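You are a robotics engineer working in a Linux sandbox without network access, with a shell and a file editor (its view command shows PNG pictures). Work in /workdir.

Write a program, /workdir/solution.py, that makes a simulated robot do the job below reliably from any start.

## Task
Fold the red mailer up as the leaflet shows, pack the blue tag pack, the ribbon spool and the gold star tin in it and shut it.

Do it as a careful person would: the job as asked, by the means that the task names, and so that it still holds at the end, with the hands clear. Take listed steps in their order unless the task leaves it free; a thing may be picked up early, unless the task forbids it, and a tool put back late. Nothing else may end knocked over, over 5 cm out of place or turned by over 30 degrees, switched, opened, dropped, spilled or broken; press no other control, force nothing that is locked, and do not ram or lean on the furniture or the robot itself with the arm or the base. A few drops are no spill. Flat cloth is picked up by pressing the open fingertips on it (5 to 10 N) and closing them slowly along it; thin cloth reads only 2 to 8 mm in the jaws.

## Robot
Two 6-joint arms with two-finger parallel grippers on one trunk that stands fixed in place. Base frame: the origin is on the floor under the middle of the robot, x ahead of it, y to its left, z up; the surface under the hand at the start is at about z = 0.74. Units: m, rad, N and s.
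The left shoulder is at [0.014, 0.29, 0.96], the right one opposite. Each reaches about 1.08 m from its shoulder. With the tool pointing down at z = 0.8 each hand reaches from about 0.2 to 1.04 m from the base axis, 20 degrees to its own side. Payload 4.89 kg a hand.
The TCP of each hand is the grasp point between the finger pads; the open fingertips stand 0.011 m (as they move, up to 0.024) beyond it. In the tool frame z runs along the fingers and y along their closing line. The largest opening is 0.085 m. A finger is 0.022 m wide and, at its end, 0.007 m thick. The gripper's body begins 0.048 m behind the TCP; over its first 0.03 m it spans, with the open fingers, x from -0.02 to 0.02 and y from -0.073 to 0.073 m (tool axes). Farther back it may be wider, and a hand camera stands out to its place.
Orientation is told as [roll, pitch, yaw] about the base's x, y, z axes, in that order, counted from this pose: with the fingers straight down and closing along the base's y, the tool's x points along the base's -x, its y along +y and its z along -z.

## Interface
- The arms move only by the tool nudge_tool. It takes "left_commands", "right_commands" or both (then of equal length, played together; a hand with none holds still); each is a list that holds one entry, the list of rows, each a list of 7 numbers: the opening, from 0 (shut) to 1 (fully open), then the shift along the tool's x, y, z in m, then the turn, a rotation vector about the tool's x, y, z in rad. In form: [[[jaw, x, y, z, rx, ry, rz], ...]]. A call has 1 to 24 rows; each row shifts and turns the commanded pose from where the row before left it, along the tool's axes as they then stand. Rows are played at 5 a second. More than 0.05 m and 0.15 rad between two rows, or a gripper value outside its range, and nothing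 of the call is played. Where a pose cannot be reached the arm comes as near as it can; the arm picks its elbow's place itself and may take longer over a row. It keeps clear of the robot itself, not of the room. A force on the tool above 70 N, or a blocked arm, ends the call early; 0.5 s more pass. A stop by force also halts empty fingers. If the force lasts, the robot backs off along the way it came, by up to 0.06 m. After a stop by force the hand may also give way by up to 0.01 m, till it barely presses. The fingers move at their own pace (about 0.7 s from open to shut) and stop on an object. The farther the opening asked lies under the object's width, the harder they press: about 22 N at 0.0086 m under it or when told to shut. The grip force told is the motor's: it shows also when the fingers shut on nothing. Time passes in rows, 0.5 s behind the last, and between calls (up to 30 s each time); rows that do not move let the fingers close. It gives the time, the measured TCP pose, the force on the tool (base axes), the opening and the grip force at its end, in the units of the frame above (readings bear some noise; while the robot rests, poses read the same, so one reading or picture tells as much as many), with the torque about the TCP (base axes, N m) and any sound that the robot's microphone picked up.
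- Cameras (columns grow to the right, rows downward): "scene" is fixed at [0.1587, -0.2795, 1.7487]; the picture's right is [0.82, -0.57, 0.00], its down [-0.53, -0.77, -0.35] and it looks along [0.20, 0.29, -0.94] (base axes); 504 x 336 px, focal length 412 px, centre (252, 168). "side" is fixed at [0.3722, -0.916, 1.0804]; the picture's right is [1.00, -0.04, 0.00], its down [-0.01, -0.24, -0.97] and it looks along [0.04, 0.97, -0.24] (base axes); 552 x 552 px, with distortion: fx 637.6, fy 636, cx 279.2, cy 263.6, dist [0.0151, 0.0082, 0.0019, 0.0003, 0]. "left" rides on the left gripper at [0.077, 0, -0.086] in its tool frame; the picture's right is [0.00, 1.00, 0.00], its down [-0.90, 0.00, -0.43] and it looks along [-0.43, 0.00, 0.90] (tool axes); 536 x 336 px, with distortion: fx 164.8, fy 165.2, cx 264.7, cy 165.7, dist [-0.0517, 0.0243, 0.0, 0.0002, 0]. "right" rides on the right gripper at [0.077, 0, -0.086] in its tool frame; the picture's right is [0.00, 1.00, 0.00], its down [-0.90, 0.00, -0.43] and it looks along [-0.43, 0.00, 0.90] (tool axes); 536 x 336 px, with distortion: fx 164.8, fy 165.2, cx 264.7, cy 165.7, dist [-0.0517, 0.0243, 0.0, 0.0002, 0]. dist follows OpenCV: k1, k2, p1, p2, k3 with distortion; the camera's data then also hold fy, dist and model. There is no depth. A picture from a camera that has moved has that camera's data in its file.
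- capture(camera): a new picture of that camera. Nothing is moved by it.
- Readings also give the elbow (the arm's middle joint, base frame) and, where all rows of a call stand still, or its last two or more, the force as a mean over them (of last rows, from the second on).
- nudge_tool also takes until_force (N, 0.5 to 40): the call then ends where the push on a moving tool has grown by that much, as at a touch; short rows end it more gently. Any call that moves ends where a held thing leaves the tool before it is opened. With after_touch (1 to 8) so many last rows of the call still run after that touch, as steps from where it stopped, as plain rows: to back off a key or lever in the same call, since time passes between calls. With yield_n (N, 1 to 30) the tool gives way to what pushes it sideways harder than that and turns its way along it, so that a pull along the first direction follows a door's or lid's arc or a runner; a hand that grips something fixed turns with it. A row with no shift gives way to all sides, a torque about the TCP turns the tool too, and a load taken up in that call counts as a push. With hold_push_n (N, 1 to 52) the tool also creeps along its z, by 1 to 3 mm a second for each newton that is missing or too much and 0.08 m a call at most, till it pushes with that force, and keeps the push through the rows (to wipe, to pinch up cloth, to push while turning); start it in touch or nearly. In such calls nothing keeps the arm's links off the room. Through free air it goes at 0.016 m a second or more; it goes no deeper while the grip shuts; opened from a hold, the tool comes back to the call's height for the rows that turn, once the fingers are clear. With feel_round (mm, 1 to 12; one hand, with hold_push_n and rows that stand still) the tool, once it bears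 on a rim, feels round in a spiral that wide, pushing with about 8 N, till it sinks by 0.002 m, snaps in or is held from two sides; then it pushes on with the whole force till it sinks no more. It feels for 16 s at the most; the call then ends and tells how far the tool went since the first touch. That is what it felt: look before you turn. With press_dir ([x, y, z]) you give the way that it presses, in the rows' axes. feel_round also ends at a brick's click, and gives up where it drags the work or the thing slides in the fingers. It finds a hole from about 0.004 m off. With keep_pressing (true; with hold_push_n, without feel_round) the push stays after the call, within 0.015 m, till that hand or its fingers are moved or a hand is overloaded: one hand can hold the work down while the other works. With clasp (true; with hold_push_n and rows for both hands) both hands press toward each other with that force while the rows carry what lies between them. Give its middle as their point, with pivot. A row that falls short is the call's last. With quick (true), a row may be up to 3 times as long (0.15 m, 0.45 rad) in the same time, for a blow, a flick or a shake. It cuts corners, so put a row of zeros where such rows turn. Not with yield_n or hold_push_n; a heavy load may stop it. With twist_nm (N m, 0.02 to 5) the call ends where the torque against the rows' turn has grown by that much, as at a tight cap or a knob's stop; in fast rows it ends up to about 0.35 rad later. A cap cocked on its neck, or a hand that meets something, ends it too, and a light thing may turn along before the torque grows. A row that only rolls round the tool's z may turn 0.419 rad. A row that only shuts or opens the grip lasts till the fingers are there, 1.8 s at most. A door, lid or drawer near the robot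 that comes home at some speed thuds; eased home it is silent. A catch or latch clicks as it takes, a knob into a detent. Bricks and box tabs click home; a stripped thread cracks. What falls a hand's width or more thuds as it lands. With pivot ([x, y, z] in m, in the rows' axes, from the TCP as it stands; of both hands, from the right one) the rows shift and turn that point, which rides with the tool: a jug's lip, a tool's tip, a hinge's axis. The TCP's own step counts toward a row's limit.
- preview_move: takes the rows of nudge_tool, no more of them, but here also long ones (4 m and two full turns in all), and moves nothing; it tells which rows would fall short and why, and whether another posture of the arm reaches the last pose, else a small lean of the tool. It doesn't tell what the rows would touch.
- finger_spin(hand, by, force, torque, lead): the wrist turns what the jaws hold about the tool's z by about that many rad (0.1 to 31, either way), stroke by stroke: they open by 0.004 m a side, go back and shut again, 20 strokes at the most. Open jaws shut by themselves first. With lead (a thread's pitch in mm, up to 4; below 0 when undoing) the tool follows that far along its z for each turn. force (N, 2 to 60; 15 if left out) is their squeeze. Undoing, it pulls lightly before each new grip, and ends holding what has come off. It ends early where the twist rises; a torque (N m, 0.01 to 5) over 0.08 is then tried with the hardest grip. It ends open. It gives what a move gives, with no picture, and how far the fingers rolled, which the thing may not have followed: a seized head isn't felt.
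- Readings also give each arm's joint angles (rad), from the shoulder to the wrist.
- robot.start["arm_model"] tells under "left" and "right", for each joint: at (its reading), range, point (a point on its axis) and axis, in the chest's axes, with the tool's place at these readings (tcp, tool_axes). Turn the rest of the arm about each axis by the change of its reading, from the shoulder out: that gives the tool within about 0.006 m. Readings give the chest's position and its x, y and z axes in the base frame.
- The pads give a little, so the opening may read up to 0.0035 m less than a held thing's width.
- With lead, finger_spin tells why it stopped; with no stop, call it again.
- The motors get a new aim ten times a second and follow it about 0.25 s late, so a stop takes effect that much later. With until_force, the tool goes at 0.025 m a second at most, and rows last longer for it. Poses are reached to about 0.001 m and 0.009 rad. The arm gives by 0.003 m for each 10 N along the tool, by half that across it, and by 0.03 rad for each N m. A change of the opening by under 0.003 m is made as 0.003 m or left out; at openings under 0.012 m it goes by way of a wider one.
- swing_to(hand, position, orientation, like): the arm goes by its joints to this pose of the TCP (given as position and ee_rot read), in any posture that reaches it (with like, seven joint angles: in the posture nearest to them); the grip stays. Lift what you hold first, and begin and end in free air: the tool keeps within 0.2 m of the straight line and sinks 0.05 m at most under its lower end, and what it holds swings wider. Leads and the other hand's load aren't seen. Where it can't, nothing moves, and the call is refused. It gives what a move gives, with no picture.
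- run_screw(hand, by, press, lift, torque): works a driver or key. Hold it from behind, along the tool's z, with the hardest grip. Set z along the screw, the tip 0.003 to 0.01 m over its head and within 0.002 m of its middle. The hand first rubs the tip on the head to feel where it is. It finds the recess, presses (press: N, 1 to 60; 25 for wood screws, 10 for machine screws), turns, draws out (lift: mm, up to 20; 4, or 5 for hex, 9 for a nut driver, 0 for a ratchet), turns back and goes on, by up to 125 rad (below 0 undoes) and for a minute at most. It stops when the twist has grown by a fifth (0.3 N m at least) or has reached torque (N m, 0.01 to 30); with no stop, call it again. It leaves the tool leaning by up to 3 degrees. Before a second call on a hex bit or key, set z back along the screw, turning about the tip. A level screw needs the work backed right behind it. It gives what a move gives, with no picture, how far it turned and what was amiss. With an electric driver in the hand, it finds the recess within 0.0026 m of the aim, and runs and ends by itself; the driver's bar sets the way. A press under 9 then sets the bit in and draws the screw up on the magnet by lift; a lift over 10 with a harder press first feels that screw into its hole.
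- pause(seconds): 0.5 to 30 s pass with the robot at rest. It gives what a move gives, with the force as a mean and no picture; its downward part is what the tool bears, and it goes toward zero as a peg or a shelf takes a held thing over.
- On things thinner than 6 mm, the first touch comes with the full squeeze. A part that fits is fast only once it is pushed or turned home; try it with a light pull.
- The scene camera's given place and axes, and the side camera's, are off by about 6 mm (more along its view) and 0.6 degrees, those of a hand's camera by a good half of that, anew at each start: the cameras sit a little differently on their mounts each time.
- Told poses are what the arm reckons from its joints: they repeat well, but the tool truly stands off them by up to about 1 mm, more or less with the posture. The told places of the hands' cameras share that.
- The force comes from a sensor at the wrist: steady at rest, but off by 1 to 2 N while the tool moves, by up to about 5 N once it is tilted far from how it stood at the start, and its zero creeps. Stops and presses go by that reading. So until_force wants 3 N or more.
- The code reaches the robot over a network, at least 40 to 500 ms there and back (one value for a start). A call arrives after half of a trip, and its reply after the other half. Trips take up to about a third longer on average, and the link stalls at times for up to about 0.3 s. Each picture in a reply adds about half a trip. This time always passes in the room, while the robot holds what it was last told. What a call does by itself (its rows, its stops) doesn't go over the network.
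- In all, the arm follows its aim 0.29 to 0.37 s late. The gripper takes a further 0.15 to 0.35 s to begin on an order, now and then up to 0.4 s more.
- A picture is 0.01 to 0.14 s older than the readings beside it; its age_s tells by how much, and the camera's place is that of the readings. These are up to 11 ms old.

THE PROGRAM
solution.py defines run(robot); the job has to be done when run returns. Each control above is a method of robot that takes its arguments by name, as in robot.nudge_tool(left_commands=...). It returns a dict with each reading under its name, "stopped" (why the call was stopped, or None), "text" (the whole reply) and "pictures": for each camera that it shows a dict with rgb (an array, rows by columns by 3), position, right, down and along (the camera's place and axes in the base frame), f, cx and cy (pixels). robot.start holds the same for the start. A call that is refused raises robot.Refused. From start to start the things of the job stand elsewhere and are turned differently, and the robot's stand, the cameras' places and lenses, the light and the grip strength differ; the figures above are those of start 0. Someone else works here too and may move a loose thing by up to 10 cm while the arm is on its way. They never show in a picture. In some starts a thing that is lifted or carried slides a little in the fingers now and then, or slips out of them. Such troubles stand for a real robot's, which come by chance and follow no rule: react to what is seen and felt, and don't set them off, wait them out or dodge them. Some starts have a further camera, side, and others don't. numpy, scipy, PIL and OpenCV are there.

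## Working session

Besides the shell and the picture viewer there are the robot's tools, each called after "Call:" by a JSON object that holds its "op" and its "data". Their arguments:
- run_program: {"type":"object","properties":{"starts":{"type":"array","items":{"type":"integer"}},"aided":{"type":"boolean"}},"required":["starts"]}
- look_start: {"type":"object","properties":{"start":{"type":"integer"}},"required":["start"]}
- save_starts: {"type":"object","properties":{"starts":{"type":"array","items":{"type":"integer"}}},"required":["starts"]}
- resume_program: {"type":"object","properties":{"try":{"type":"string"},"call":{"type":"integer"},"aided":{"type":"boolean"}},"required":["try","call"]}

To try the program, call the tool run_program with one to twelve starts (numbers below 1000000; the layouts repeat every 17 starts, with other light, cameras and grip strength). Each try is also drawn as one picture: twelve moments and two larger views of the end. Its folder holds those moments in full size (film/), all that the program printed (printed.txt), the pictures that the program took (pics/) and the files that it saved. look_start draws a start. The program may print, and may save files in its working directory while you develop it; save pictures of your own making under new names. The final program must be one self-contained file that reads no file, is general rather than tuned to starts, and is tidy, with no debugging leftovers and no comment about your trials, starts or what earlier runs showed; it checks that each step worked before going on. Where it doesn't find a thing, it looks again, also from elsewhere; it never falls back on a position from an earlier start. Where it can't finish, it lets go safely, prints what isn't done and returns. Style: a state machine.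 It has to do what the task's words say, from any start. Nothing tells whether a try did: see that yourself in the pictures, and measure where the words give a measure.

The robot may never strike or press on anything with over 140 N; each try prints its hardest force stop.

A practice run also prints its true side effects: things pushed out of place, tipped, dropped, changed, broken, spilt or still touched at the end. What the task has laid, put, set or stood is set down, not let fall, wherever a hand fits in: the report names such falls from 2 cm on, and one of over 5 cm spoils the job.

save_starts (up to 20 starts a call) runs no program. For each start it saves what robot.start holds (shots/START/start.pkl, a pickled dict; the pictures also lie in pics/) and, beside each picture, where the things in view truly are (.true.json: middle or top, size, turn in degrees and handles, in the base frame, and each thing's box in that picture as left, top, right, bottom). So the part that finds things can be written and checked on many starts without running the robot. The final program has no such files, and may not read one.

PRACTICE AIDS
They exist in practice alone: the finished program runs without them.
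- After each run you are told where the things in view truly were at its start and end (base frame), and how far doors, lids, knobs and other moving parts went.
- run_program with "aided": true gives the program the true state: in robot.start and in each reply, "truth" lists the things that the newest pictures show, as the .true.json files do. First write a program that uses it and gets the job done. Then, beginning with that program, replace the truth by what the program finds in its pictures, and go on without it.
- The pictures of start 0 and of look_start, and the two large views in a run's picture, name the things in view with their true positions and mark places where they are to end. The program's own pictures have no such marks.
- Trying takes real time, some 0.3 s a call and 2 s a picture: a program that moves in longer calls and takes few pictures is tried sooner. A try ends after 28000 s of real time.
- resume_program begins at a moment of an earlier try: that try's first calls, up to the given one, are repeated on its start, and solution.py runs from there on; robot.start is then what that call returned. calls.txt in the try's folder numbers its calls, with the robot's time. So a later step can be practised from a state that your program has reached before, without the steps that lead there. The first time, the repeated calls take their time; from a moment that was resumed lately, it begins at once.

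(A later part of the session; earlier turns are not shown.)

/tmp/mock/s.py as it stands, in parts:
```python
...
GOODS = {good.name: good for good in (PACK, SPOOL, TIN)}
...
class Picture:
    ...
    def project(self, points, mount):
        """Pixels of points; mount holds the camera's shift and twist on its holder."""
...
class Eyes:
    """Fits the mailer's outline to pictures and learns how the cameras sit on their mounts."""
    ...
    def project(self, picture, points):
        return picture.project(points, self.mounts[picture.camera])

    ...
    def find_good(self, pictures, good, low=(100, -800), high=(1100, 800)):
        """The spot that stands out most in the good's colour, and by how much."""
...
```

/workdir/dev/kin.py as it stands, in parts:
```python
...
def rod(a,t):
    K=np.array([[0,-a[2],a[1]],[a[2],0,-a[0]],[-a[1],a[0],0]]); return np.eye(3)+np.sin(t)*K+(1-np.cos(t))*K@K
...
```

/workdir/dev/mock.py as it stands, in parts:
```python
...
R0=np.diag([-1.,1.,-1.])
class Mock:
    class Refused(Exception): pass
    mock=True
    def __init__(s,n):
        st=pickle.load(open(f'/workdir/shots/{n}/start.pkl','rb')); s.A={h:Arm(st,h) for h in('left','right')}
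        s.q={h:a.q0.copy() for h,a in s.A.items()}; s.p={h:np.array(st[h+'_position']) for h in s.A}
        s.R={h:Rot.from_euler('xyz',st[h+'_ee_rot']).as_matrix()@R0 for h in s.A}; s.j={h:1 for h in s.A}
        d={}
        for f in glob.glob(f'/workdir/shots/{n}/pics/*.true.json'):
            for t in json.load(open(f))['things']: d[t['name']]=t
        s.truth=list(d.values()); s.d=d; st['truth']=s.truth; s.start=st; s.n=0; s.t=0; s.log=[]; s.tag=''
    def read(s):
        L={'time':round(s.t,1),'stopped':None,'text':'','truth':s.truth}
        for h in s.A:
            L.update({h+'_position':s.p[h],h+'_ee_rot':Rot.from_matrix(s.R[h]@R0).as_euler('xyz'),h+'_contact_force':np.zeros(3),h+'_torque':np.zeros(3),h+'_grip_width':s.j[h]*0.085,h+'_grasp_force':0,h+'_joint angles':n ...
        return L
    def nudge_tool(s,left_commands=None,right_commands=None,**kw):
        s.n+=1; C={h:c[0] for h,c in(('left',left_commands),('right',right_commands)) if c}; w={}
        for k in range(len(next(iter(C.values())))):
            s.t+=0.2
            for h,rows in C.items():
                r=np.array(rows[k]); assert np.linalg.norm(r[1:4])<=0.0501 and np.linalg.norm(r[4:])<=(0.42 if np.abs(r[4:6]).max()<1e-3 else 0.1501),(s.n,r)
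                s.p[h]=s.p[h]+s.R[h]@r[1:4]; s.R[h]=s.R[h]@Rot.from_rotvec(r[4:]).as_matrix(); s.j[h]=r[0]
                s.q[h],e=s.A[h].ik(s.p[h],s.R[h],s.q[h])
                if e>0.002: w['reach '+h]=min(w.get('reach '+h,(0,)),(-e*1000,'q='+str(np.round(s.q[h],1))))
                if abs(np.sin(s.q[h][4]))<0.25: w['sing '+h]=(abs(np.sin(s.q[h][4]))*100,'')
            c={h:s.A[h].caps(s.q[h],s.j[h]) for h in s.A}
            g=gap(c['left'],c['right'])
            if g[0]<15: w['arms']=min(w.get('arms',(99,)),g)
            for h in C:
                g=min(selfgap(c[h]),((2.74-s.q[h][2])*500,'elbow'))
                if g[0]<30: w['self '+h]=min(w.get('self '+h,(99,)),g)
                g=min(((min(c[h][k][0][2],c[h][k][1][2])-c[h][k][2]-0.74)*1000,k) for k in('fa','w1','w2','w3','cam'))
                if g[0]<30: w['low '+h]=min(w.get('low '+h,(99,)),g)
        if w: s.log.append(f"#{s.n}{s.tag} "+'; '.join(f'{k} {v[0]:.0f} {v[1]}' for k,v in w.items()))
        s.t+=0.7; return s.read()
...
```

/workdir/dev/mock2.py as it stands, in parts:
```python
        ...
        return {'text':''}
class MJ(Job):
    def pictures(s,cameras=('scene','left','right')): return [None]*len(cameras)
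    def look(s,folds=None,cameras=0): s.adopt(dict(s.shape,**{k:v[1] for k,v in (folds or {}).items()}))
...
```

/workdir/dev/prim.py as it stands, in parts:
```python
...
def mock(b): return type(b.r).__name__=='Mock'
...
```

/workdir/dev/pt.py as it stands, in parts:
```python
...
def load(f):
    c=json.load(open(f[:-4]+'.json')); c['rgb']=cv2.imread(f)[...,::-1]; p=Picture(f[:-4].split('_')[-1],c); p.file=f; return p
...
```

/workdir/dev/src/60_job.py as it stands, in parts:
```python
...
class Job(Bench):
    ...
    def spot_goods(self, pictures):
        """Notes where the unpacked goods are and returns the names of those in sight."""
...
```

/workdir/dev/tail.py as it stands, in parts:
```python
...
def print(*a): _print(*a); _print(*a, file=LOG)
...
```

```bash
cd /workdir && python3 - <<'E'
s=open('dev/mock.py').read()
s=s.replace("s.n=0; s.t=0; s.log=[]; s.tag=''","s.n=0; s.t=0; s.log=[]; s.tag=''; s.table=TABLES[n]")
s=s.replace("class Mock:","""TABLES=[(200,-530,0),(250,-478,0),(205,-430,0),(250,-520,0),(195,-430,0),(300,-530,0),(300,-528,0),(275,-480,0),(340,-480,0),(300,-480,0),(240,-530,0),(260,-540,0),(210,-480,0),(340,-425,0),(310,-378,0),(280,-370,0),(180,-155,-45)]
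ROOM=float(os.environ.get('ROOM',30))
def roomgap(c,table):
    A=rod(np.array([0,0,1.]),np.radians(table[2])); out={}
    for k in('eh','fa','w1','w2','w3','cam','lk'):
        P=(np.linspace(c[k][0],c[k][1],7)*1000-(table[0],table[1],0))@A; r=c[k][2]*1000+5
        for n,d in(('wall',1215-P[:,1].max()),('back',815-P[:,0].max()),('cabinet',np.hypot(np.maximum(280-P[:,0],0),np.maximum(P[:,1]+15,0)).min())):
            out[n]=min(out.get(n,(999,)),(d-r,k))
    return out
class Mock:""")
s=s.replace("                g=min(((min(c[h]","                for k_,g in roomgap(c[h],s.table).items():\n                    if g[0]<ROOM: w[k_]=min(w.get(k_,(999,)),g)\n                g=min(((min(c[h]")
open('dev/mock.py','w').write(s)
s=open('dev/mock2.py').read()
s=s.replace("class MJ(Job):","class MJ(Job):\n    def spot_goods(s,p): s.goods={g.name:s.eyes.find_good(p,g)[0] for g in GOODS.values()}; return GOODS")
open('dev/mock2.py','w').write(s)
E
sed -n '/^def one/,/^N=/p' dev/mock2.py | head -5; OMP_NUM_THREADS=1 ROOM=110 N=60 python3 dev/mock2.py 1 | cut -c1-150
```

```text
def one(n,shift=None,place=None):
    m=Mk(n); j=MJ(m); e=j.eyes; d=m.d
    P=[load(f'/workdir/shots/{n}/pics/000_{c}.png') for c in('scene','left','right')]
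    c=d['red mailer']; sh=flat_blank(c['centre'][0]*1e3,c['centre'][1]*1e3,c['yaw'])
    foot=lambda g:vec(*(vec(*d[g.name]['centre'][:2])*1e3+(shift if shift is not None and j.shape['front wall'] else 0)),8)
1 [590. 120. -90.] calls 235 t 560 
     #1 survey:1001 cabinet -45 w1
     #20 pin:811<raise_lid:1036 cabinet 104 w1
     #21 pin:812<raise_lid:1036 cabinet 104 w1
     #36 unpin:825<set_front_wall:1094 cabinet 104 w1
     #37 park:806<set_front_wall:1094 cabinet 104 w1
     #58 fold_ears:1121 cabinet 39 w1
     #59 fold_ears:1123 cabinet 26 w1
     #60 fold_ears:1125 cabinet 81 w1
     #62 fold_ears:1127 cabinet 43 w1
     #63 fold_ears:1123 cabinet 51 w1
     #64 fold_ears:1125 cabinet 95 w1
     #66 fold_ears:1127 cabinet 57 w1
     #67 park:806<fold_ears:1129 cabinet 57 w1
     #73 fold_ears:1121 wall 83 w1
     #74 fold_ears:1123 wall 75 w1
     #77 fold_ears:1127 wall 96 w1
     #78 fold_ears:1123 wall 97 w1
     #81 fold_ears:1127 wall 101 w1
     #82 park:806<fold_ears:1129 wall 101 w1
     #93 roll_side:1180 wall 47 w1
     #94 roll_side:1182 wall 58 w1
     #127 roll_side:1180 cabinet 15 w1
     #128 roll_side:1182 cabinet 20 w1
     #129 roll_side:1184 cabinet 85 w1
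     #148 look_for:1242<pack:1218 cabinet 106 w1
     #149 approach:1256<pack:1218 cabinet 101 w1
     #150 pick:1300<pack:1219 cabinet 101 w1
     #151 pick:1301<pack:1219 cabinet 101 w1
     #152 pick:1303<pack:1219 cabinet 101 w1
     #153 pick:1305<pack:1219 cabinet 101 w1
     #154 set_down:1318<pack:1222 cabinet 103 w1
     #194 fold_wing:1342 wall 22 w1
     #195 fold_wing:1344 wall 81 w1
     #197 fold_wing:1347 wall 58 w1
     #198 park:806<fold_wing:1349 wall 58 w1
     #207 fold_wing:1342 cabinet -21 w1
     #208 fold_wing:1344 cabinet 37 w1
     #210 fold_wing:1347 cabinet 32 w1
     #211 park:806<fold_wing:1349 cabinet 32 w1
     #221 bend_flap:1367 self right 28 cam-w1
     #222 bend_flap:1368 self right 28 cam-w1
```

View /workdir/tmp/a.png

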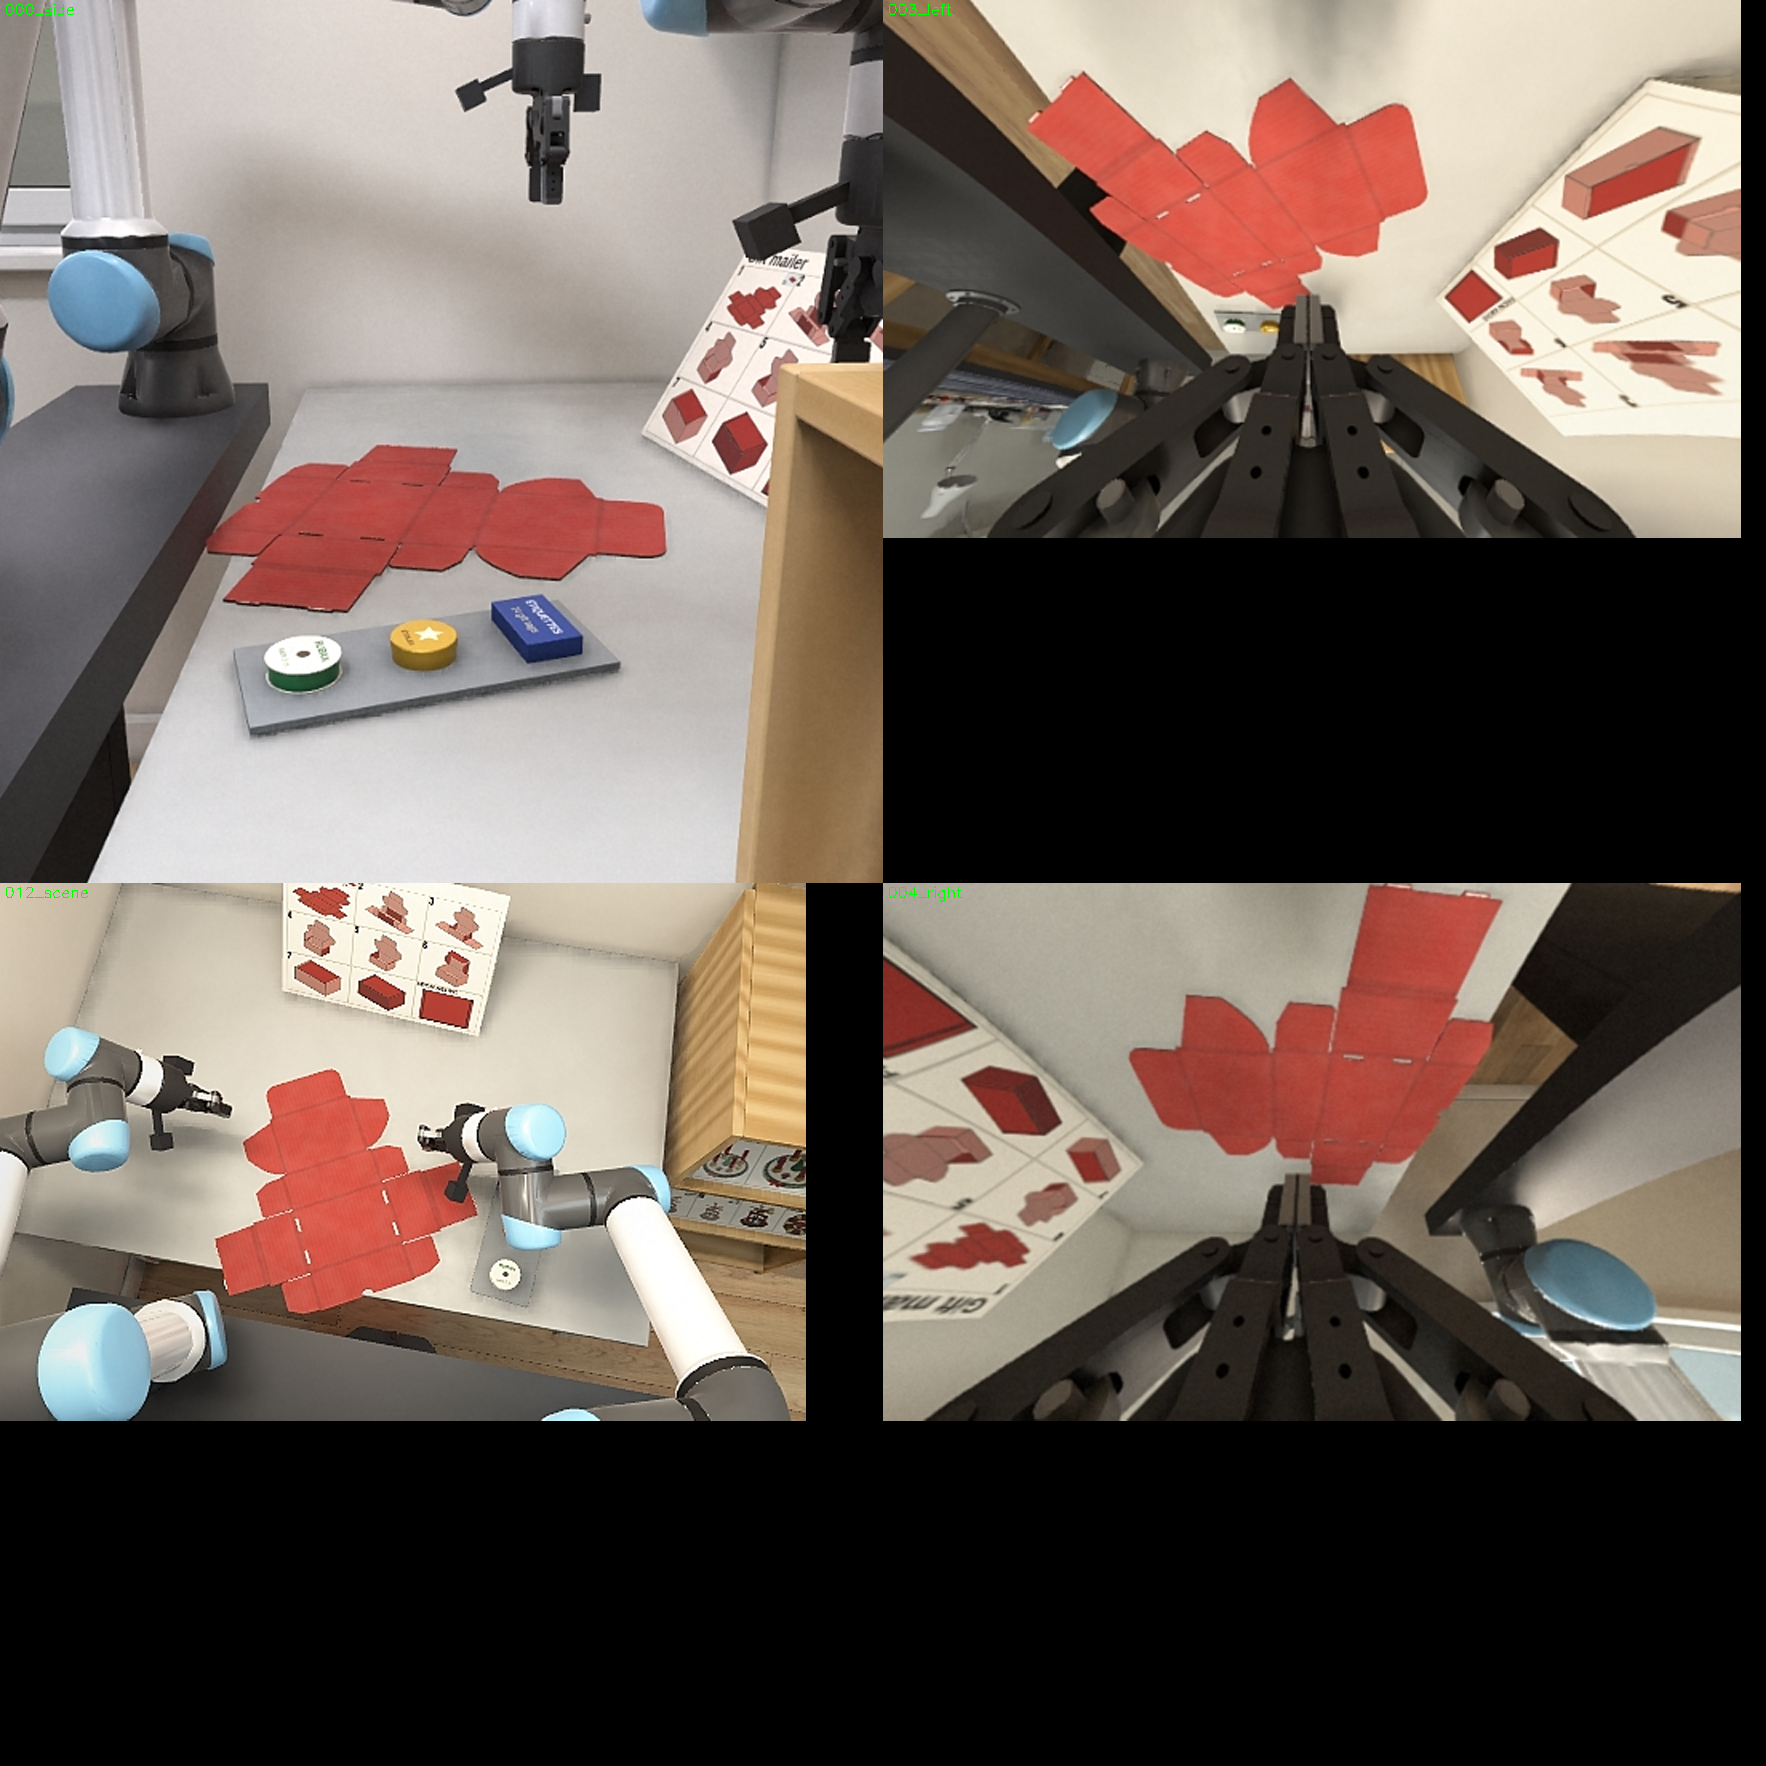

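```bash
cd /workdir && python3 - <<'E'
exec(open('/workdir/dev/pt.py').read())
from scipy.optimize import least_squares
e=Eyes(); a=load('runs/044_start106/pics/000_side.png'); b=load('runs/044_start103/pics/012_scene.png')
f=lambda p:np.r_[e.project(a,p+(195,-430,0))-(489,228),e.project(b,p+(250,-478,0))-(461,159)]
r=least_squares(f,[300,-20,300]); print(r.x,r.fun)
E
```

```text
[316.04 -35.21 279.3 ] [ 0.61 -0.27 -1.25  2.59]
```

```bash
cd /workdir && for s in 102 103 106 108; do python3 -c "
import pickle
exec(open('/workdir/dev/pt.py').read())
print('PLACE',pickle.load(open('runs/044_start$s/state_10.pkl','rb'))[1]['place'])"; grep -E "^#.* (x|y|yaw)=" runs/044_start$s/log.txt | sed -E 's/^#([0-9]+) ([a-z_]+):[0-9]+.*>>/\1 \2/' | grep -oE "^[0-9]+ [a-z_]+| (x|y|yaw)=-?[0-9]+" | tr '\n' ' ' | sed 's/  / /g'; echo; done; sed -n '/raise_lid.,) after/,/set_front_wall.,) after/p' runs/044_start103/log.txt | cut -c1-170
```

```text
PLACE [530. 120. -90.]
1 survey x=330 y=94 yaw=-75 26 raise_lid x=332 27 slide_to x=529 y=121 yaw=-90 29 unpin x=531 54 hold x=536 y=82 yaw=-99 62 crease x=540 119 crease y=79 122 take_edge x=542 y=83 130 square_walls x=544 171 crease x=546 y=86 174 take_edge y=82 
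PLACE [590. 130. -90.]
1 survey x=365 y=100 yaw=-62 27 slide_to x=587 y=131 yaw=-91 29 unpin x=590 54 hold x=594 y=97 yaw=-98 62 crease x=599 119 crease y=94 122 take_edge x=601 y=97 130 square_walls x=611 y=94 yaw=-105 150 square_walls x=621 y=90 yaw=-113 187 crease x=623 y=94 190 take_edge y=91 198 square_walls x=632 y=88 yaw=-106 208 roll_side x=634 211 roll_side y=86 214 roll_side y=88 217 roll_side x=636 
PLACE [550. 180. -90.]
1 survey x=321 y=151 yaw=-104 19 crease x=319 24 pin x=321 25 pin y=153 27 slide_to x=548 y=182 yaw=-91 28 raise_lid x=550 30 pin x=552 y=180 54 hold x=556 y=141 yaw=-100 62 crease x=559 74 let_go y=144 81 pin x=567 y=146 88 crease x=572 
PLACE [590. 120. -90.]
1 survey x=422 y=112 yaw=-95 27 slide_to x=587 y=123 yaw=-90 29 unpin x=590 54 hold x=595 y=99 yaw=-96 62 crease x=600 74 let_go y=101 81 pin x=608 88 crease x=612 121 unpin y=103 136 fold_ears x=614 144 crease y=98 147 take_edge y=101 155 square_walls x=616 190 crease x=618 y=106 193 take_edge y=101 241 push_aside y=104 302 sit_astride x=620 yaw=-98 
=== ('raise_lid',) after call 10
#11 raise_lid:1022 t16 l(-60.1,270.1,149.3) w25.2 r(20.1,184.8,119.8) F(2,-1,-1) 
   saw x=366(+0.8) y=100(-0.4) yaw=-62(+0.3) agree 0.93
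#15 pin:811 t18 r(19.6,185.5,11.0) 
#16 pin:812 t20 r(19.2,185.6,5.4) F(1,-12,30) 
#17 crease:874 t22 l(-15.0,313.2,8.8) w25.2 
#18 crease:875 t23 l(-15.4,314.5,3.8) w25.2 TOUCH 
#19 crease:883 t28 l(-15.0,277.9,57.5) F(-2,13,13) w26.8 >> tk=55
#20 crease:886 t31 l(-14.9,309.3,42.0) w25.2 >> tk=25
#21 push_up:896 t34 l(-14.7,242.5,49.1) F(-0,3,1) w42.8 >> tk=79
#22 take_edge:902 t36 l(-14.6,261.5,45.5) w3.2 
#23 unpin:825 t38 r(19.6,185.2,23.9) 
#24 pin:811 t40 r(19.8,20.6,11.3) F(2,-1,-1) 
#25 pin:812 t42 r(19.9,20.3,5.4) F(1,-8,25) 
#26 raise_lid:1031 t44 l(-14.7,149.7,211.5) F(-2,-1,-4) w2.9 >> B=54 lid=9 tk=37
#27 slide_to:1057 t50 l(138.0,350.8,210.9) F(-1,-1,-4) w3.2 r(108.1,220.5,5.7) F(1,-5,12) >> lid=6 x=587 y=131 yaw=-91
   saw x=590(+3.0) y=130(-1.0) yaw=-90(+1.0) agree 0.93
#28 raise_lid:1034 t51 l(-14.4,224.0,147.3) F(1,-3,-1) w3.2 >> B=30 lid=3 tk=58
#29 unpin:825 t52 r(20.2,20.7,31.0) F(2,-1,-2) >> x=590
#30 pin:811 t54 r(160.3,-1.0,10.4) 
#31 pin:812 t56 r(160.0,-0.8,3.4) F(2,-10,33) 
#32 raise_lid:1038 t60 l(-14.7,-91.1,183.5) F(-0,2,0) w3.2 >> B=128 lid=5 tk=-6
#33 raise_lid:1040 t64 l(-14.7,-91.1,183.4) w3.2 r(159.9,-0.7,3.4) F(3,-10,36) 
#34 raise_lid:1041 t66 l(-14.5,71.0,235.6) F(-2,-1,3) w2.9 >> B=80 lid=4 tk=25
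#35 raise_lid:1042 t67 l(-13.8,70.2,235.1) w41.9 >> B=78 lid=2 tk=21
#36 raise_lid:1044 t70 l(-168.8,-20.0,281.0) w41.9 >> B=66
#37 park:806 t74 l(-169.6,-48.7,200.0) 
   saw x=590(-0.1) y=129(-0.5) yaw=-90(+0.1) B=67(+0.8) tk=20(-0.5) agree 0.90
set back wall
=== ('set_back_wall',) after call 40
#41 set_back_wall:1075 t80 l(-15.1,210.1,125.6) >> tk=19
#42 set_back_wall:1075 t81 l(-15.1,210.3,125.2) 
#43 set_back_wall:1077 t83 l(-16.0,110.1,100.3) >> B=93
#44 set_back_wall:1078 t88 l(-15.4,17.2,33.3) F(-2,9,25) >> B=148 Rbe=-22 Lbe=-22
#45 set_back_wall:1078 t90 l(-15.5,15.3,29.7) F(-3,5,34) >> B=152 Rbe=-35 Lbe=-35
#46 set_back_wall:1079 t95 l(-15.5,11.1,20.5) F(-1,1,17) r(159.4,-0.5,3.4) F(3,-8,35) >> B=162 Rbe=-76 Lbe=-76
#47 set_back_wall:1080 t100 l(-215.0,-19.2,159.5) >> B=98 Rbe=-38
#48 park:806 t104 l(-169.4,-49.6,200.2) 
   saw x=590(+0.0) y=129(-0.5) yaw=-90(+0.1) B=98(+1.0) tk=21(+2.4) Lbe=-40(+36.1) Rbe=-40(-1.6) agree 0.90
set front wall
=== ('set_front_wall',) after call 51
```

```bash
cd /workdir && sed -n '/raise_side., -1) after/,/roll_side., -1) after/p' runs/044_start103/log.txt | cut -c1-190; sed -n '/square_walls., 1) after/,/roll_side., 1) after/p' runs/044_start103/log.txt | cut -c1-190;  sed -n '/square_walls., -1) after/,/roll_side., -1) after/p' runs/044_start102/log.txt | cut -c1-190
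```

```text
=== ('raise_side', -1) after call 115
#116 raise_side:1143 t254 l(-235.4,-19.5,100.2) w25.6 
#117 crease:874 t256 l(-237.7,-17.7,8.0) w25.6 
#118 crease:875 t257 l(-237.6,-18.3,3.6) w25.6 TOUCH 
#119 crease:883 t262 l(-200.2,-17.1,61.7) F(-15,-5,17) w27.5 >> Li=51 y=94
#120 crease:886 t264 l(-232.1,-17.4,44.5) w25.6 >> Li=22
#121 push_up:896 t267 l(-163.2,-18.2,51.9) F(-2,0,2) w42.8 >> Lo=6 Lt=13 Li=56
#122 take_edge:902 t269 l(-178.3,-18.1,47.9) F(7,-0,0) w3.2 >> Lo=8 Li=59 x=601 y=97
#123 raise_side:1147 t273 l(-99.1,-17.8,115.8) F(-2,-0,9) w2.9 >> Lo=85 Lt=-4 Li=10
#124 raise_side:1149 t276 l(-178.7,-17.7,138.1) w30.1 >> Lt=1 Li=28
#125 park:806 t277 l(-170.2,-49.4,200.2) 
   saw x=601(-0.3) y=96(-0.7) yaw=-97(+0.2) B=86(+0.3) tk=21(+2.4) F=81(-0.6) Lbe=94(+6.0) Lfe=95(+7.4) Li=29(+1.5) Lo=40(-45.6) Rbe=99(+11.1) Rfe=96(+7.5) agree 0.73
square walls left
=== ('square_walls', -1) after call 128
#129 square_walls:1166 t282 l(-77.7,-109.3,55.0) F(-2,-0,1) >> Lo=40
#130 square_walls:1167 t284 l(-78.0,-71.5,55.2) F(-3,-4,2) >> Lo=35 Li=33 x=611 y=94 yaw=-105
#131 square_walls:1168 t288 l(-78.0,-71.3,55.2) F(-3,-4,2) r(45.5,-5.8,5.3) F(3,2,30) 
#132 square_walls:1169 t292 l(-210.0,-19.8,129.6) >> Li=29
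#133 park:806 t294 l(-170.8,-50.0,200.2) 
   saw x=611(+0.4) y=93(-0.7) yaw=-105(-0.3) B=86(+0.3) tk=21(+2.7) F=80(-0.8) Lbe=92(+3.7) Lfe=92(+5.3) Li=31(+1.9) Lo=35(-0.3) Rbe=94(+5.9) Rfe=104(+15.2) agree 0.77
  setback: a wall sags
#137 let_go:917 t296 r(45.9,-10.3,5.3) F(2,2,30) 
#138 let_go:918 t298 r(64.6,-10.9,58.1) 
#139 let_go:922 t301 r(190.7,-28.9,283.9) 
#140 park:806 t305 r(170.0,-50.4,200.5) 
#141 let_go:917 t306 l(-161.5,-85.1,200.5) 
#142 let_go:918 t308 l(-195.2,-98.5,260.0) 
#143 park:806 t310 l(-169.2,-49.8,200.7) 
square walls left
=== ('square_walls', -1) after call 143
#144 hold:848 t314 r(46.0,-8.3,40.0) 
#145 pin:811 t315 r(45.6,-7.5,7.9) 
#146 pin:812 t316 r(45.7,-7.3,5.0) F(6,-7,30) 
   saw x=610(+0.2) y=92(-0.9) yaw=-105(-0.3) B=86(-0.1) tk=21(+1.9) F=81(-0.6) Lbe=94(+6.4) Lfe=96(+9.2) Li=30(+1.6) Lo=35(-0.6) Rbe=102(+14.4) Rfe=99(+10.7) agree 0.88
#149 square_walls:1166 t321 l(-78.3,-109.7,55.2) 
#150 square_walls:1167 t322 l(-78.4,-71.5,55.1) F(-3,-4,1) >> Lo=32 Li=33 x=621 y=90 yaw=-113
#151 square_walls:1168 t327 l(-78.5,-71.3,55.2) F(-3,-4,2) r(43.2,-3.7,5.2) F(4,2,29) 
#152 square_walls:1169 t330 l(-209.9,-19.8,129.5) >> Li=29
#153 park:806 t332 l(-170.9,-50.0,200.4) 
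   saw x=621(+0.1) y=89(-0.7) yaw=-114(+0.4) B=86(-0.1) tk=23(+4.1) F=80(-0.9) Lbe=93(+5.6) Lfe=90(+2.5) Li=30(+1.0) Lo=32(-0.2) Rbe=94(+6.5) Rfe=106(+18.1) agree 0.81
roll side left
=== ('roll_side', -1) after call 156
=== ('square_walls', 1) after call 196
#197 square_walls:1166 t413 r(78.2,-108.9,57.6) F(2,-0,-3) >> Ro=40 spool(365,-144,16 tilt1)
#198 square_walls:1167 t415 r(77.3,-73.9,55.7) F(3,-4,-2) >> Ro=36 Ri=33 x=632 y=88 yaw=-106 spool(364,-116,16)
#199 square_walls:1168 t416 l(-45.3,-6.5,6.5) F(-0,-2,5) r(77.0,-71.5,57.2) F(2,-1,-3) stopped (right hand): the arm was blocked (forearm on something outside); the commanded pose is now the
#200 square_walls:1169 t418 r(208.4,-21.8,131.2) F(2,-1,-3) >> spool(389,-150,16)
#201 park:806 t420 r(169.9,-49.7,199.5) 
   saw x=634(+0.9) y=88(-0.4) yaw=-106(+0.2) B=89(+0.7) tk=20(+0.9) F=86(-2.4) Rbe=103(+15.3) Rfe=106(+17.2) Ri=32(+2.7) Ro=36(-0.5) agree 0.76
roll side right
=== ('roll_side', 1) after call 204
=== ('square_walls', -1) after call 128
#129 square_walls:1166 t283 l(-77.5,-108.3,55.6) F(-1,-1,-3) >> Lo=45
#130 square_walls:1167 t285 l(-78.5,-71.8,54.1) F(-2,-7,-2) >> F=89 x=544
#131 square_walls:1168 t289 l(-78.7,-71.5,54.1) F(-2,-6,-2) r(46.6,-8.2,5.3) F(1,1,28) 
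#132 square_walls:1169 t292 l(-210.3,-19.8,129.1) F(-0,-1,-3) >> F=87
#133 park:806 t294 l(-170.3,-50.1,200.3) 
   saw x=544(+0.3) y=82(-0.7) yaw=-99(-0.0) B=84(+0.4) tk=19(+2.1) F=87(-0.3) Lbe=92(+4.2) Lfe=72(-14.8) Li=28(+1.5) Lo=40(-4.3) Rbe=99(+10.9) Rfe=91(+3.7) agree 0.78
#137 square_walls:1166 t299 l(-109.5,149.1,140.5) F(-2,-2,-3) 
#138 square_walls:1167 t302 l(-110.3,68.9,139.4) F(-0,-1,-3) >> B=92
#139 square_walls:1168 t307 l(-110.2,69.0,139.4) F(-0,-0,-3) r(46.1,-9.3,5.3) F(1,-0,31) 
#140 square_walls:1169 t310 l(-210.6,-20.4,128.2) F(-1,-1,-3) 
#141 park:806 t312 l(-170.1,-49.8,200.6) 
   saw x=544(+0.4) y=82(-0.9) yaw=-99(+0.0) B=93(+0.6) tk=17(+1.0) F=87(-0.3) Lbe=96(+8.1) Lfe=72(-15.5) Li=28(+1.0) Lo=40(-4.4) Rbe=91(+2.5) Rfe=91(+3.2) agree 0.76
roll side left
=== ('roll_side', -1) after call 144
```

```bash
cd /workdir && wc -l dev/src/* && cat dev/src/00_head* dev/src/10_model* dev/src/20_picture*
```

```text
   70 dev/src/00_head.py
  117 dev/src/10_model.py
   71 dev/src/20_picture.py
  238 dev/src/21_eyes.py
  156 dev/src/30_arms.py
  118 dev/src/40_paths.py
  158 dev/src/50_bench.py
  484 dev/src/60_job.py
 1412 total
"""Fold a roll-end mailer, pack three goods in it and shut it, with two arms.

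Lengths are in mm, angles in degrees, heights above the table.  Moves are laid out in the
mailer's frame: origin under the middle of its floor, X to its right, Y toward its lid, Z up.
A side is +1 (right) or -1 (left) and names both a hand and a half of the mailer.
"""
import re
from collections import Counter, namedtuple

import cv2
import numpy as np
from scipy import ndimage
from scipy.spatial.transform import Rotation

TABLE = np.array([0.0, 0.0, 740.0])
X, Y, Z = np.eye(3)
RIGHT, LEFT = 1, -1
HAND = {RIGHT: 'right', LEFT: 'left'}
FRONT, BACK = -1, 1
WALL = {FRONT: 'front wall', BACK: 'back wall'}


class Setback(Exception):
    """A step did not do what it should; the state machine decides how to go on."""


def expect(condition, trouble):
    if not condition:
        raise Setback(trouble)


# ------------------------------------------------------------------------------ geometry

def vec(*values):
    return np.array(values, float)


def sin(angle):
    return np.sin(np.radians(angle))


def cos(angle):
    return np.cos(np.radians(angle))


def wrap(angle, period=360):
    return (angle + period / 2) % period - period / 2


def turn(axis, angle):
    """The rotation about a unit axis."""
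    x, y, z = axis
    cross = np.array([[0, -z, y], [z, 0, -x], [-y, x, 0]])
    return np.eye(3) + sin(angle) * cross + (1 - cos(angle)) * cross @ cross


def unit(vector):
    return vector / np.linalg.norm(vector, axis=-1, keepdims=True)


def outline(corners, spacing):
    """Points along a closed polygon, and the polygon's direction at each."""
    points, directions = [], []
    for a, b in zip(corners, np.roll(corners, -1, axis=0)):
        count = int(np.ceil(np.linalg.norm(b - a) / spacing))
        points += [a + (b - a) * k / count for k in range(count)]
        directions += [unit(b - a)] * count
    return np.array(points), np.array(directions)


# ---------------------------------------------------------------------------- the mailer

HALF_CARD = 1.5
DEPTH, LID, FLAP = 73.0, 119.6, 66.0
WALL_Y, EAR_X, SIDE_X, INNER_X, WING_X = 61.5, 89.9, 93.5, 173.7, 82.0
FRONT_HEIGHT, INNER_HEIGHT = 72.4, 69.6
LID_HINGE = vec(0, WALL_Y, DEPTH + HALF_CARD)


class Panel:
    """A flat piece of the blank; it folds up from its parent about a hinge."""

    def __init__(self, parent, hinge, outward, corners):
        corners = np.array([(x, y, HALF_CARD) for x, y in corners])
        if np.cross(corners, np.roll(corners, -1, axis=0))[:, 2].sum() < 0:
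            corners = corners[::-1]
        self.parent = parent
        self.hinge = vec(*hinge, HALF_CARD)
        self.axis = np.cross(outward, Z)
        self.border = outline(corners, 25)[0]
        points, directions = outline(corners, 5)
        self.points, self.directions = points + 2 * directions, directions


def part(side, name):
    return f'{HAND[side]} {name}'


def ear_name(side, end):
    return part(side, 'front ear' if end == FRONT else 'back ear')


def cut_blank():
    def both(half):
        return half + [(-x, y) for x, y in reversed(half)]

    def strip(x0, x1, y):
        return [(x0, -y), (x1, -y), (x1, y), (x0, y)]

    panels = {
        'floor': Panel(None, (0, 0), Y, both([(93.5, -61.5), (93.5, 61.5)])),
        'front wall': Panel('floor', (0, -WALL_Y), -Y, both(
            [(89.9, -61.5), (89.9, -133.9), (11, -133.9), (8, -126), (3, -123)])),
        'back wall': Panel('floor', (0, WALL_Y), Y, both([(89.9, 61.5), (89.9, 134.5)])),
        'lid': Panel('back wall', (0, 134.5), Y, both([(82, 134.5), (82, 254.1)])),
        'flap': Panel('lid', (0, 254.1), Y, both(
            [(77, 254.1), (77, 303), (74, 312), (68, 318), (60, 320.1)])),
    }
    ear = [(89.9, 64.5), (141, 64.5), (146.5, 71), (146.5, 116), (122, 130.5), (89.9, 130.5)]
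    wing = [(82, 136.5), (90, 138.5), (106, 145.5), (120, 156), (133, 169), (146, 189),
            (146, 224.5), (82, 247.5)]
    inner = [(INNER_X, -58), (243.3, -55.5), (243.3, 55.5), (INNER_X, 58)]
    for side in HAND:
        def add(name, parent, x, corners):
            panels[name] = Panel(parent, (side * x, 0), side * X,
                                 [(side * u, v) for u, v in corners])
        for end in WALL:
            add(ear_name(side, end), WALL[end], EAR_X, [(x, end * y) for x, y in ear])
        add(part(side, 'wing'), 'lid', WING_X, wing)
        add(part(side, 'outer'), 'floor', SIDE_X, strip(SIDE_X, 166.4, 62.5))
        add(part(side, 'rim'), part(side, 'outer'), 166.4, strip(166.4, INNER_X, 59))
        add(part(side, 'inner'), part(side, 'rim'), INNER_X, inner)
    return panels


PANELS = cut_blank()
PLACE = ('x', 'y', 'yaw')


def flat_blank(x, y, yaw):
    """A shape: the mailer's place and the angle of every fold."""
    return dict(dict.fromkeys(PANELS, 0.0), x=x, y=y, yaw=yaw)


def frame_of(shape):
    return turn(Z, shape['yaw']), vec(shape['x'], shape['y'], 0)


def unfold(shape):
    """For each panel, the rotation and shift that take it from the blank to its place."""
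    poses = {None: frame_of(shape)}
    for name, panel in PANELS.items():
        axes, origin = poses[panel.parent]
        folded = axes @ turn(panel.axis, shape[name])
        poses[name] = folded, origin + (axes - folded) @ panel.hinge
    del poses[None]
    return poses


# ----------------------------------------------------------------------------- the goods

THICKNESS, BOARD = 16.0, 8.0


class Good:
    """A flat thing to pack: gripped across its width, set down at spot with a leaning hand."""

    def __init__(self, name, colour, width, length, spot, lean):
        self.name, self.colour, self.width, self.length = name, colour, width, length
        self.spot, self.lean = vec(*spot, 2 * HALF_CARD), lean
        self.grip = (3 + 11 * sin(lean)) * Z
        self.round = width == length
        if self.round:
            corners = [(cos(a), sin(a), 0) for a in range(0, 360, 8)]
        else:
            corners = [(1, -1, 0), (1, 1, 0), (-1, 1, 0), (-1, -1, 0)]
        points, directions = outline(np.array(corners) * vec(width, length, 0) / 2, 4)
        self.points, self.normals = points + 1.8 * directions, np.cross(directions, Z)


PACK = Good('blue tag pack', 'blue', 45, 75, (-16, 4), 5)
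SPOOL = Good('ribbon spool', 'white', 54, 54, (18, 29), 18)
TIN = Good('gold star tin', 'gold', 50, 50, (18, -25), 0)
GOODS = {good.name: good for good in (PACK, SPOOL, TIN)}
PACK_ASIDE = -47.0


# -------------------------------------------------------------------------------- seeing

class Picture:
    """One picture with its camera's data; colours are relative to the grey table."""

    def __init__(self, camera, data):
        self.camera = camera
        self.eye = 1000 * vec(*data['position']) - TABLE
        self.axes = np.array([data['right'], data['down'], data['along']], float)
        self.focal = vec(data['f'], data.get('fy', data['f']))
        self.centre = vec(data['cx'], data['cy'])
        self.dist = data.get('dist', [0] * 5)
        rgb = cv2.GaussianBlur(np.asarray(data['rgb'], np.float32), (0, 0), 0.7)
        top = rgb.max(axis=2)
        grey = (top > 50) & (top < 250) & (rgb.min(axis=2) > 0.62 * top)
        self.tone = rgb / (np.median(rgb[grey], axis=0) if grey.any() else 128)
        r, g, b = np.moveaxis(self.tone, 2, 0)
        self.red = (r > 1.75 * np.maximum(g, b)) & (r - g > 0.13)
        self.dark = (self.tone.max(axis=2) < 0.4) & ~self.red
        self.card = np.where(self.red, 1, np.where(self.dark, 0, -1)).astype(np.float32)
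        self.light = (g + b) / 2
        self.plain = ~self.dark & (self.tone.min(axis=2) > 0.75 * self.tone.max(axis=2))
        self.colour = {'blue': (b - r) / (b + r + 0.1), 'gold': (g - b) / (g + b + 0.1),
                       'white': 0.6 * np.log(self.tone.min(axis=2) + 0.1)}

    def project(self, points, mount):
        """Pixels of points; mount holds the camera's shift and twist on its holder."""
        seen = (points - self.eye) @ self.axes.T - mount[:3]
        seen = seen - np.cross(np.radians(mount[3:6]), seen)
        x, y = np.moveaxis(seen[..., :2] / np.maximum(seen[..., 2:], 15), -1, 0)
        k1, k2, p1, p2, k3 = self.dist
        r2 = np.minimum(x * x + y * y, 6)
        scale = 1 + r2 * (k1 + r2 * (k2 + r2 * k3))
        bent = np.stack([x * scale + 2 * p1 * x * y + p2 * (r2 + 2 * x * x),
                         y * scale + 2 * p2 * x * y + p1 * (r2 + 2 * y * y)], axis=-1)
        return np.clip(bent * self.focal + self.centre, -3000, 3000)

    def paint(self, polygons):
        mask = np.zeros(self.red.shape, np.uint8)
        for pixels in polygons:
            cv2.fillPoly(mask, [np.round(pixels * 8).astype(np.int32)], 1, shift=3)
        return mask


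def sample(image, pixels, outside=0.0):
    return ndimage.map_coordinates(image.astype(np.float32, copy=False),
                                   [pixels[..., 1], pixels[..., 0]], order=1, cval=outside)


def total(evidence, mask):
    return cv2.mean(evidence, mask)[0] * cv2.countNonZero(mask)


def climb(score, guess, steps, rounds=4):
    """Pattern search: the values named in steps that give the highest score."""
    best, top = dict(guess), score(guess)
    for scale in 0.5 ** np.arange(rounds):
        for _ in range(12):
            before = top
            for name, step in steps.items():
                for sign in (1, -1):
                    trial = dict(best, **{name: best[name] + sign * scale * step})
                    value = score(trial)
                    if value > top:
                        best, top = trial, value
                        break
            if top == before:
                break
    return best, top
```

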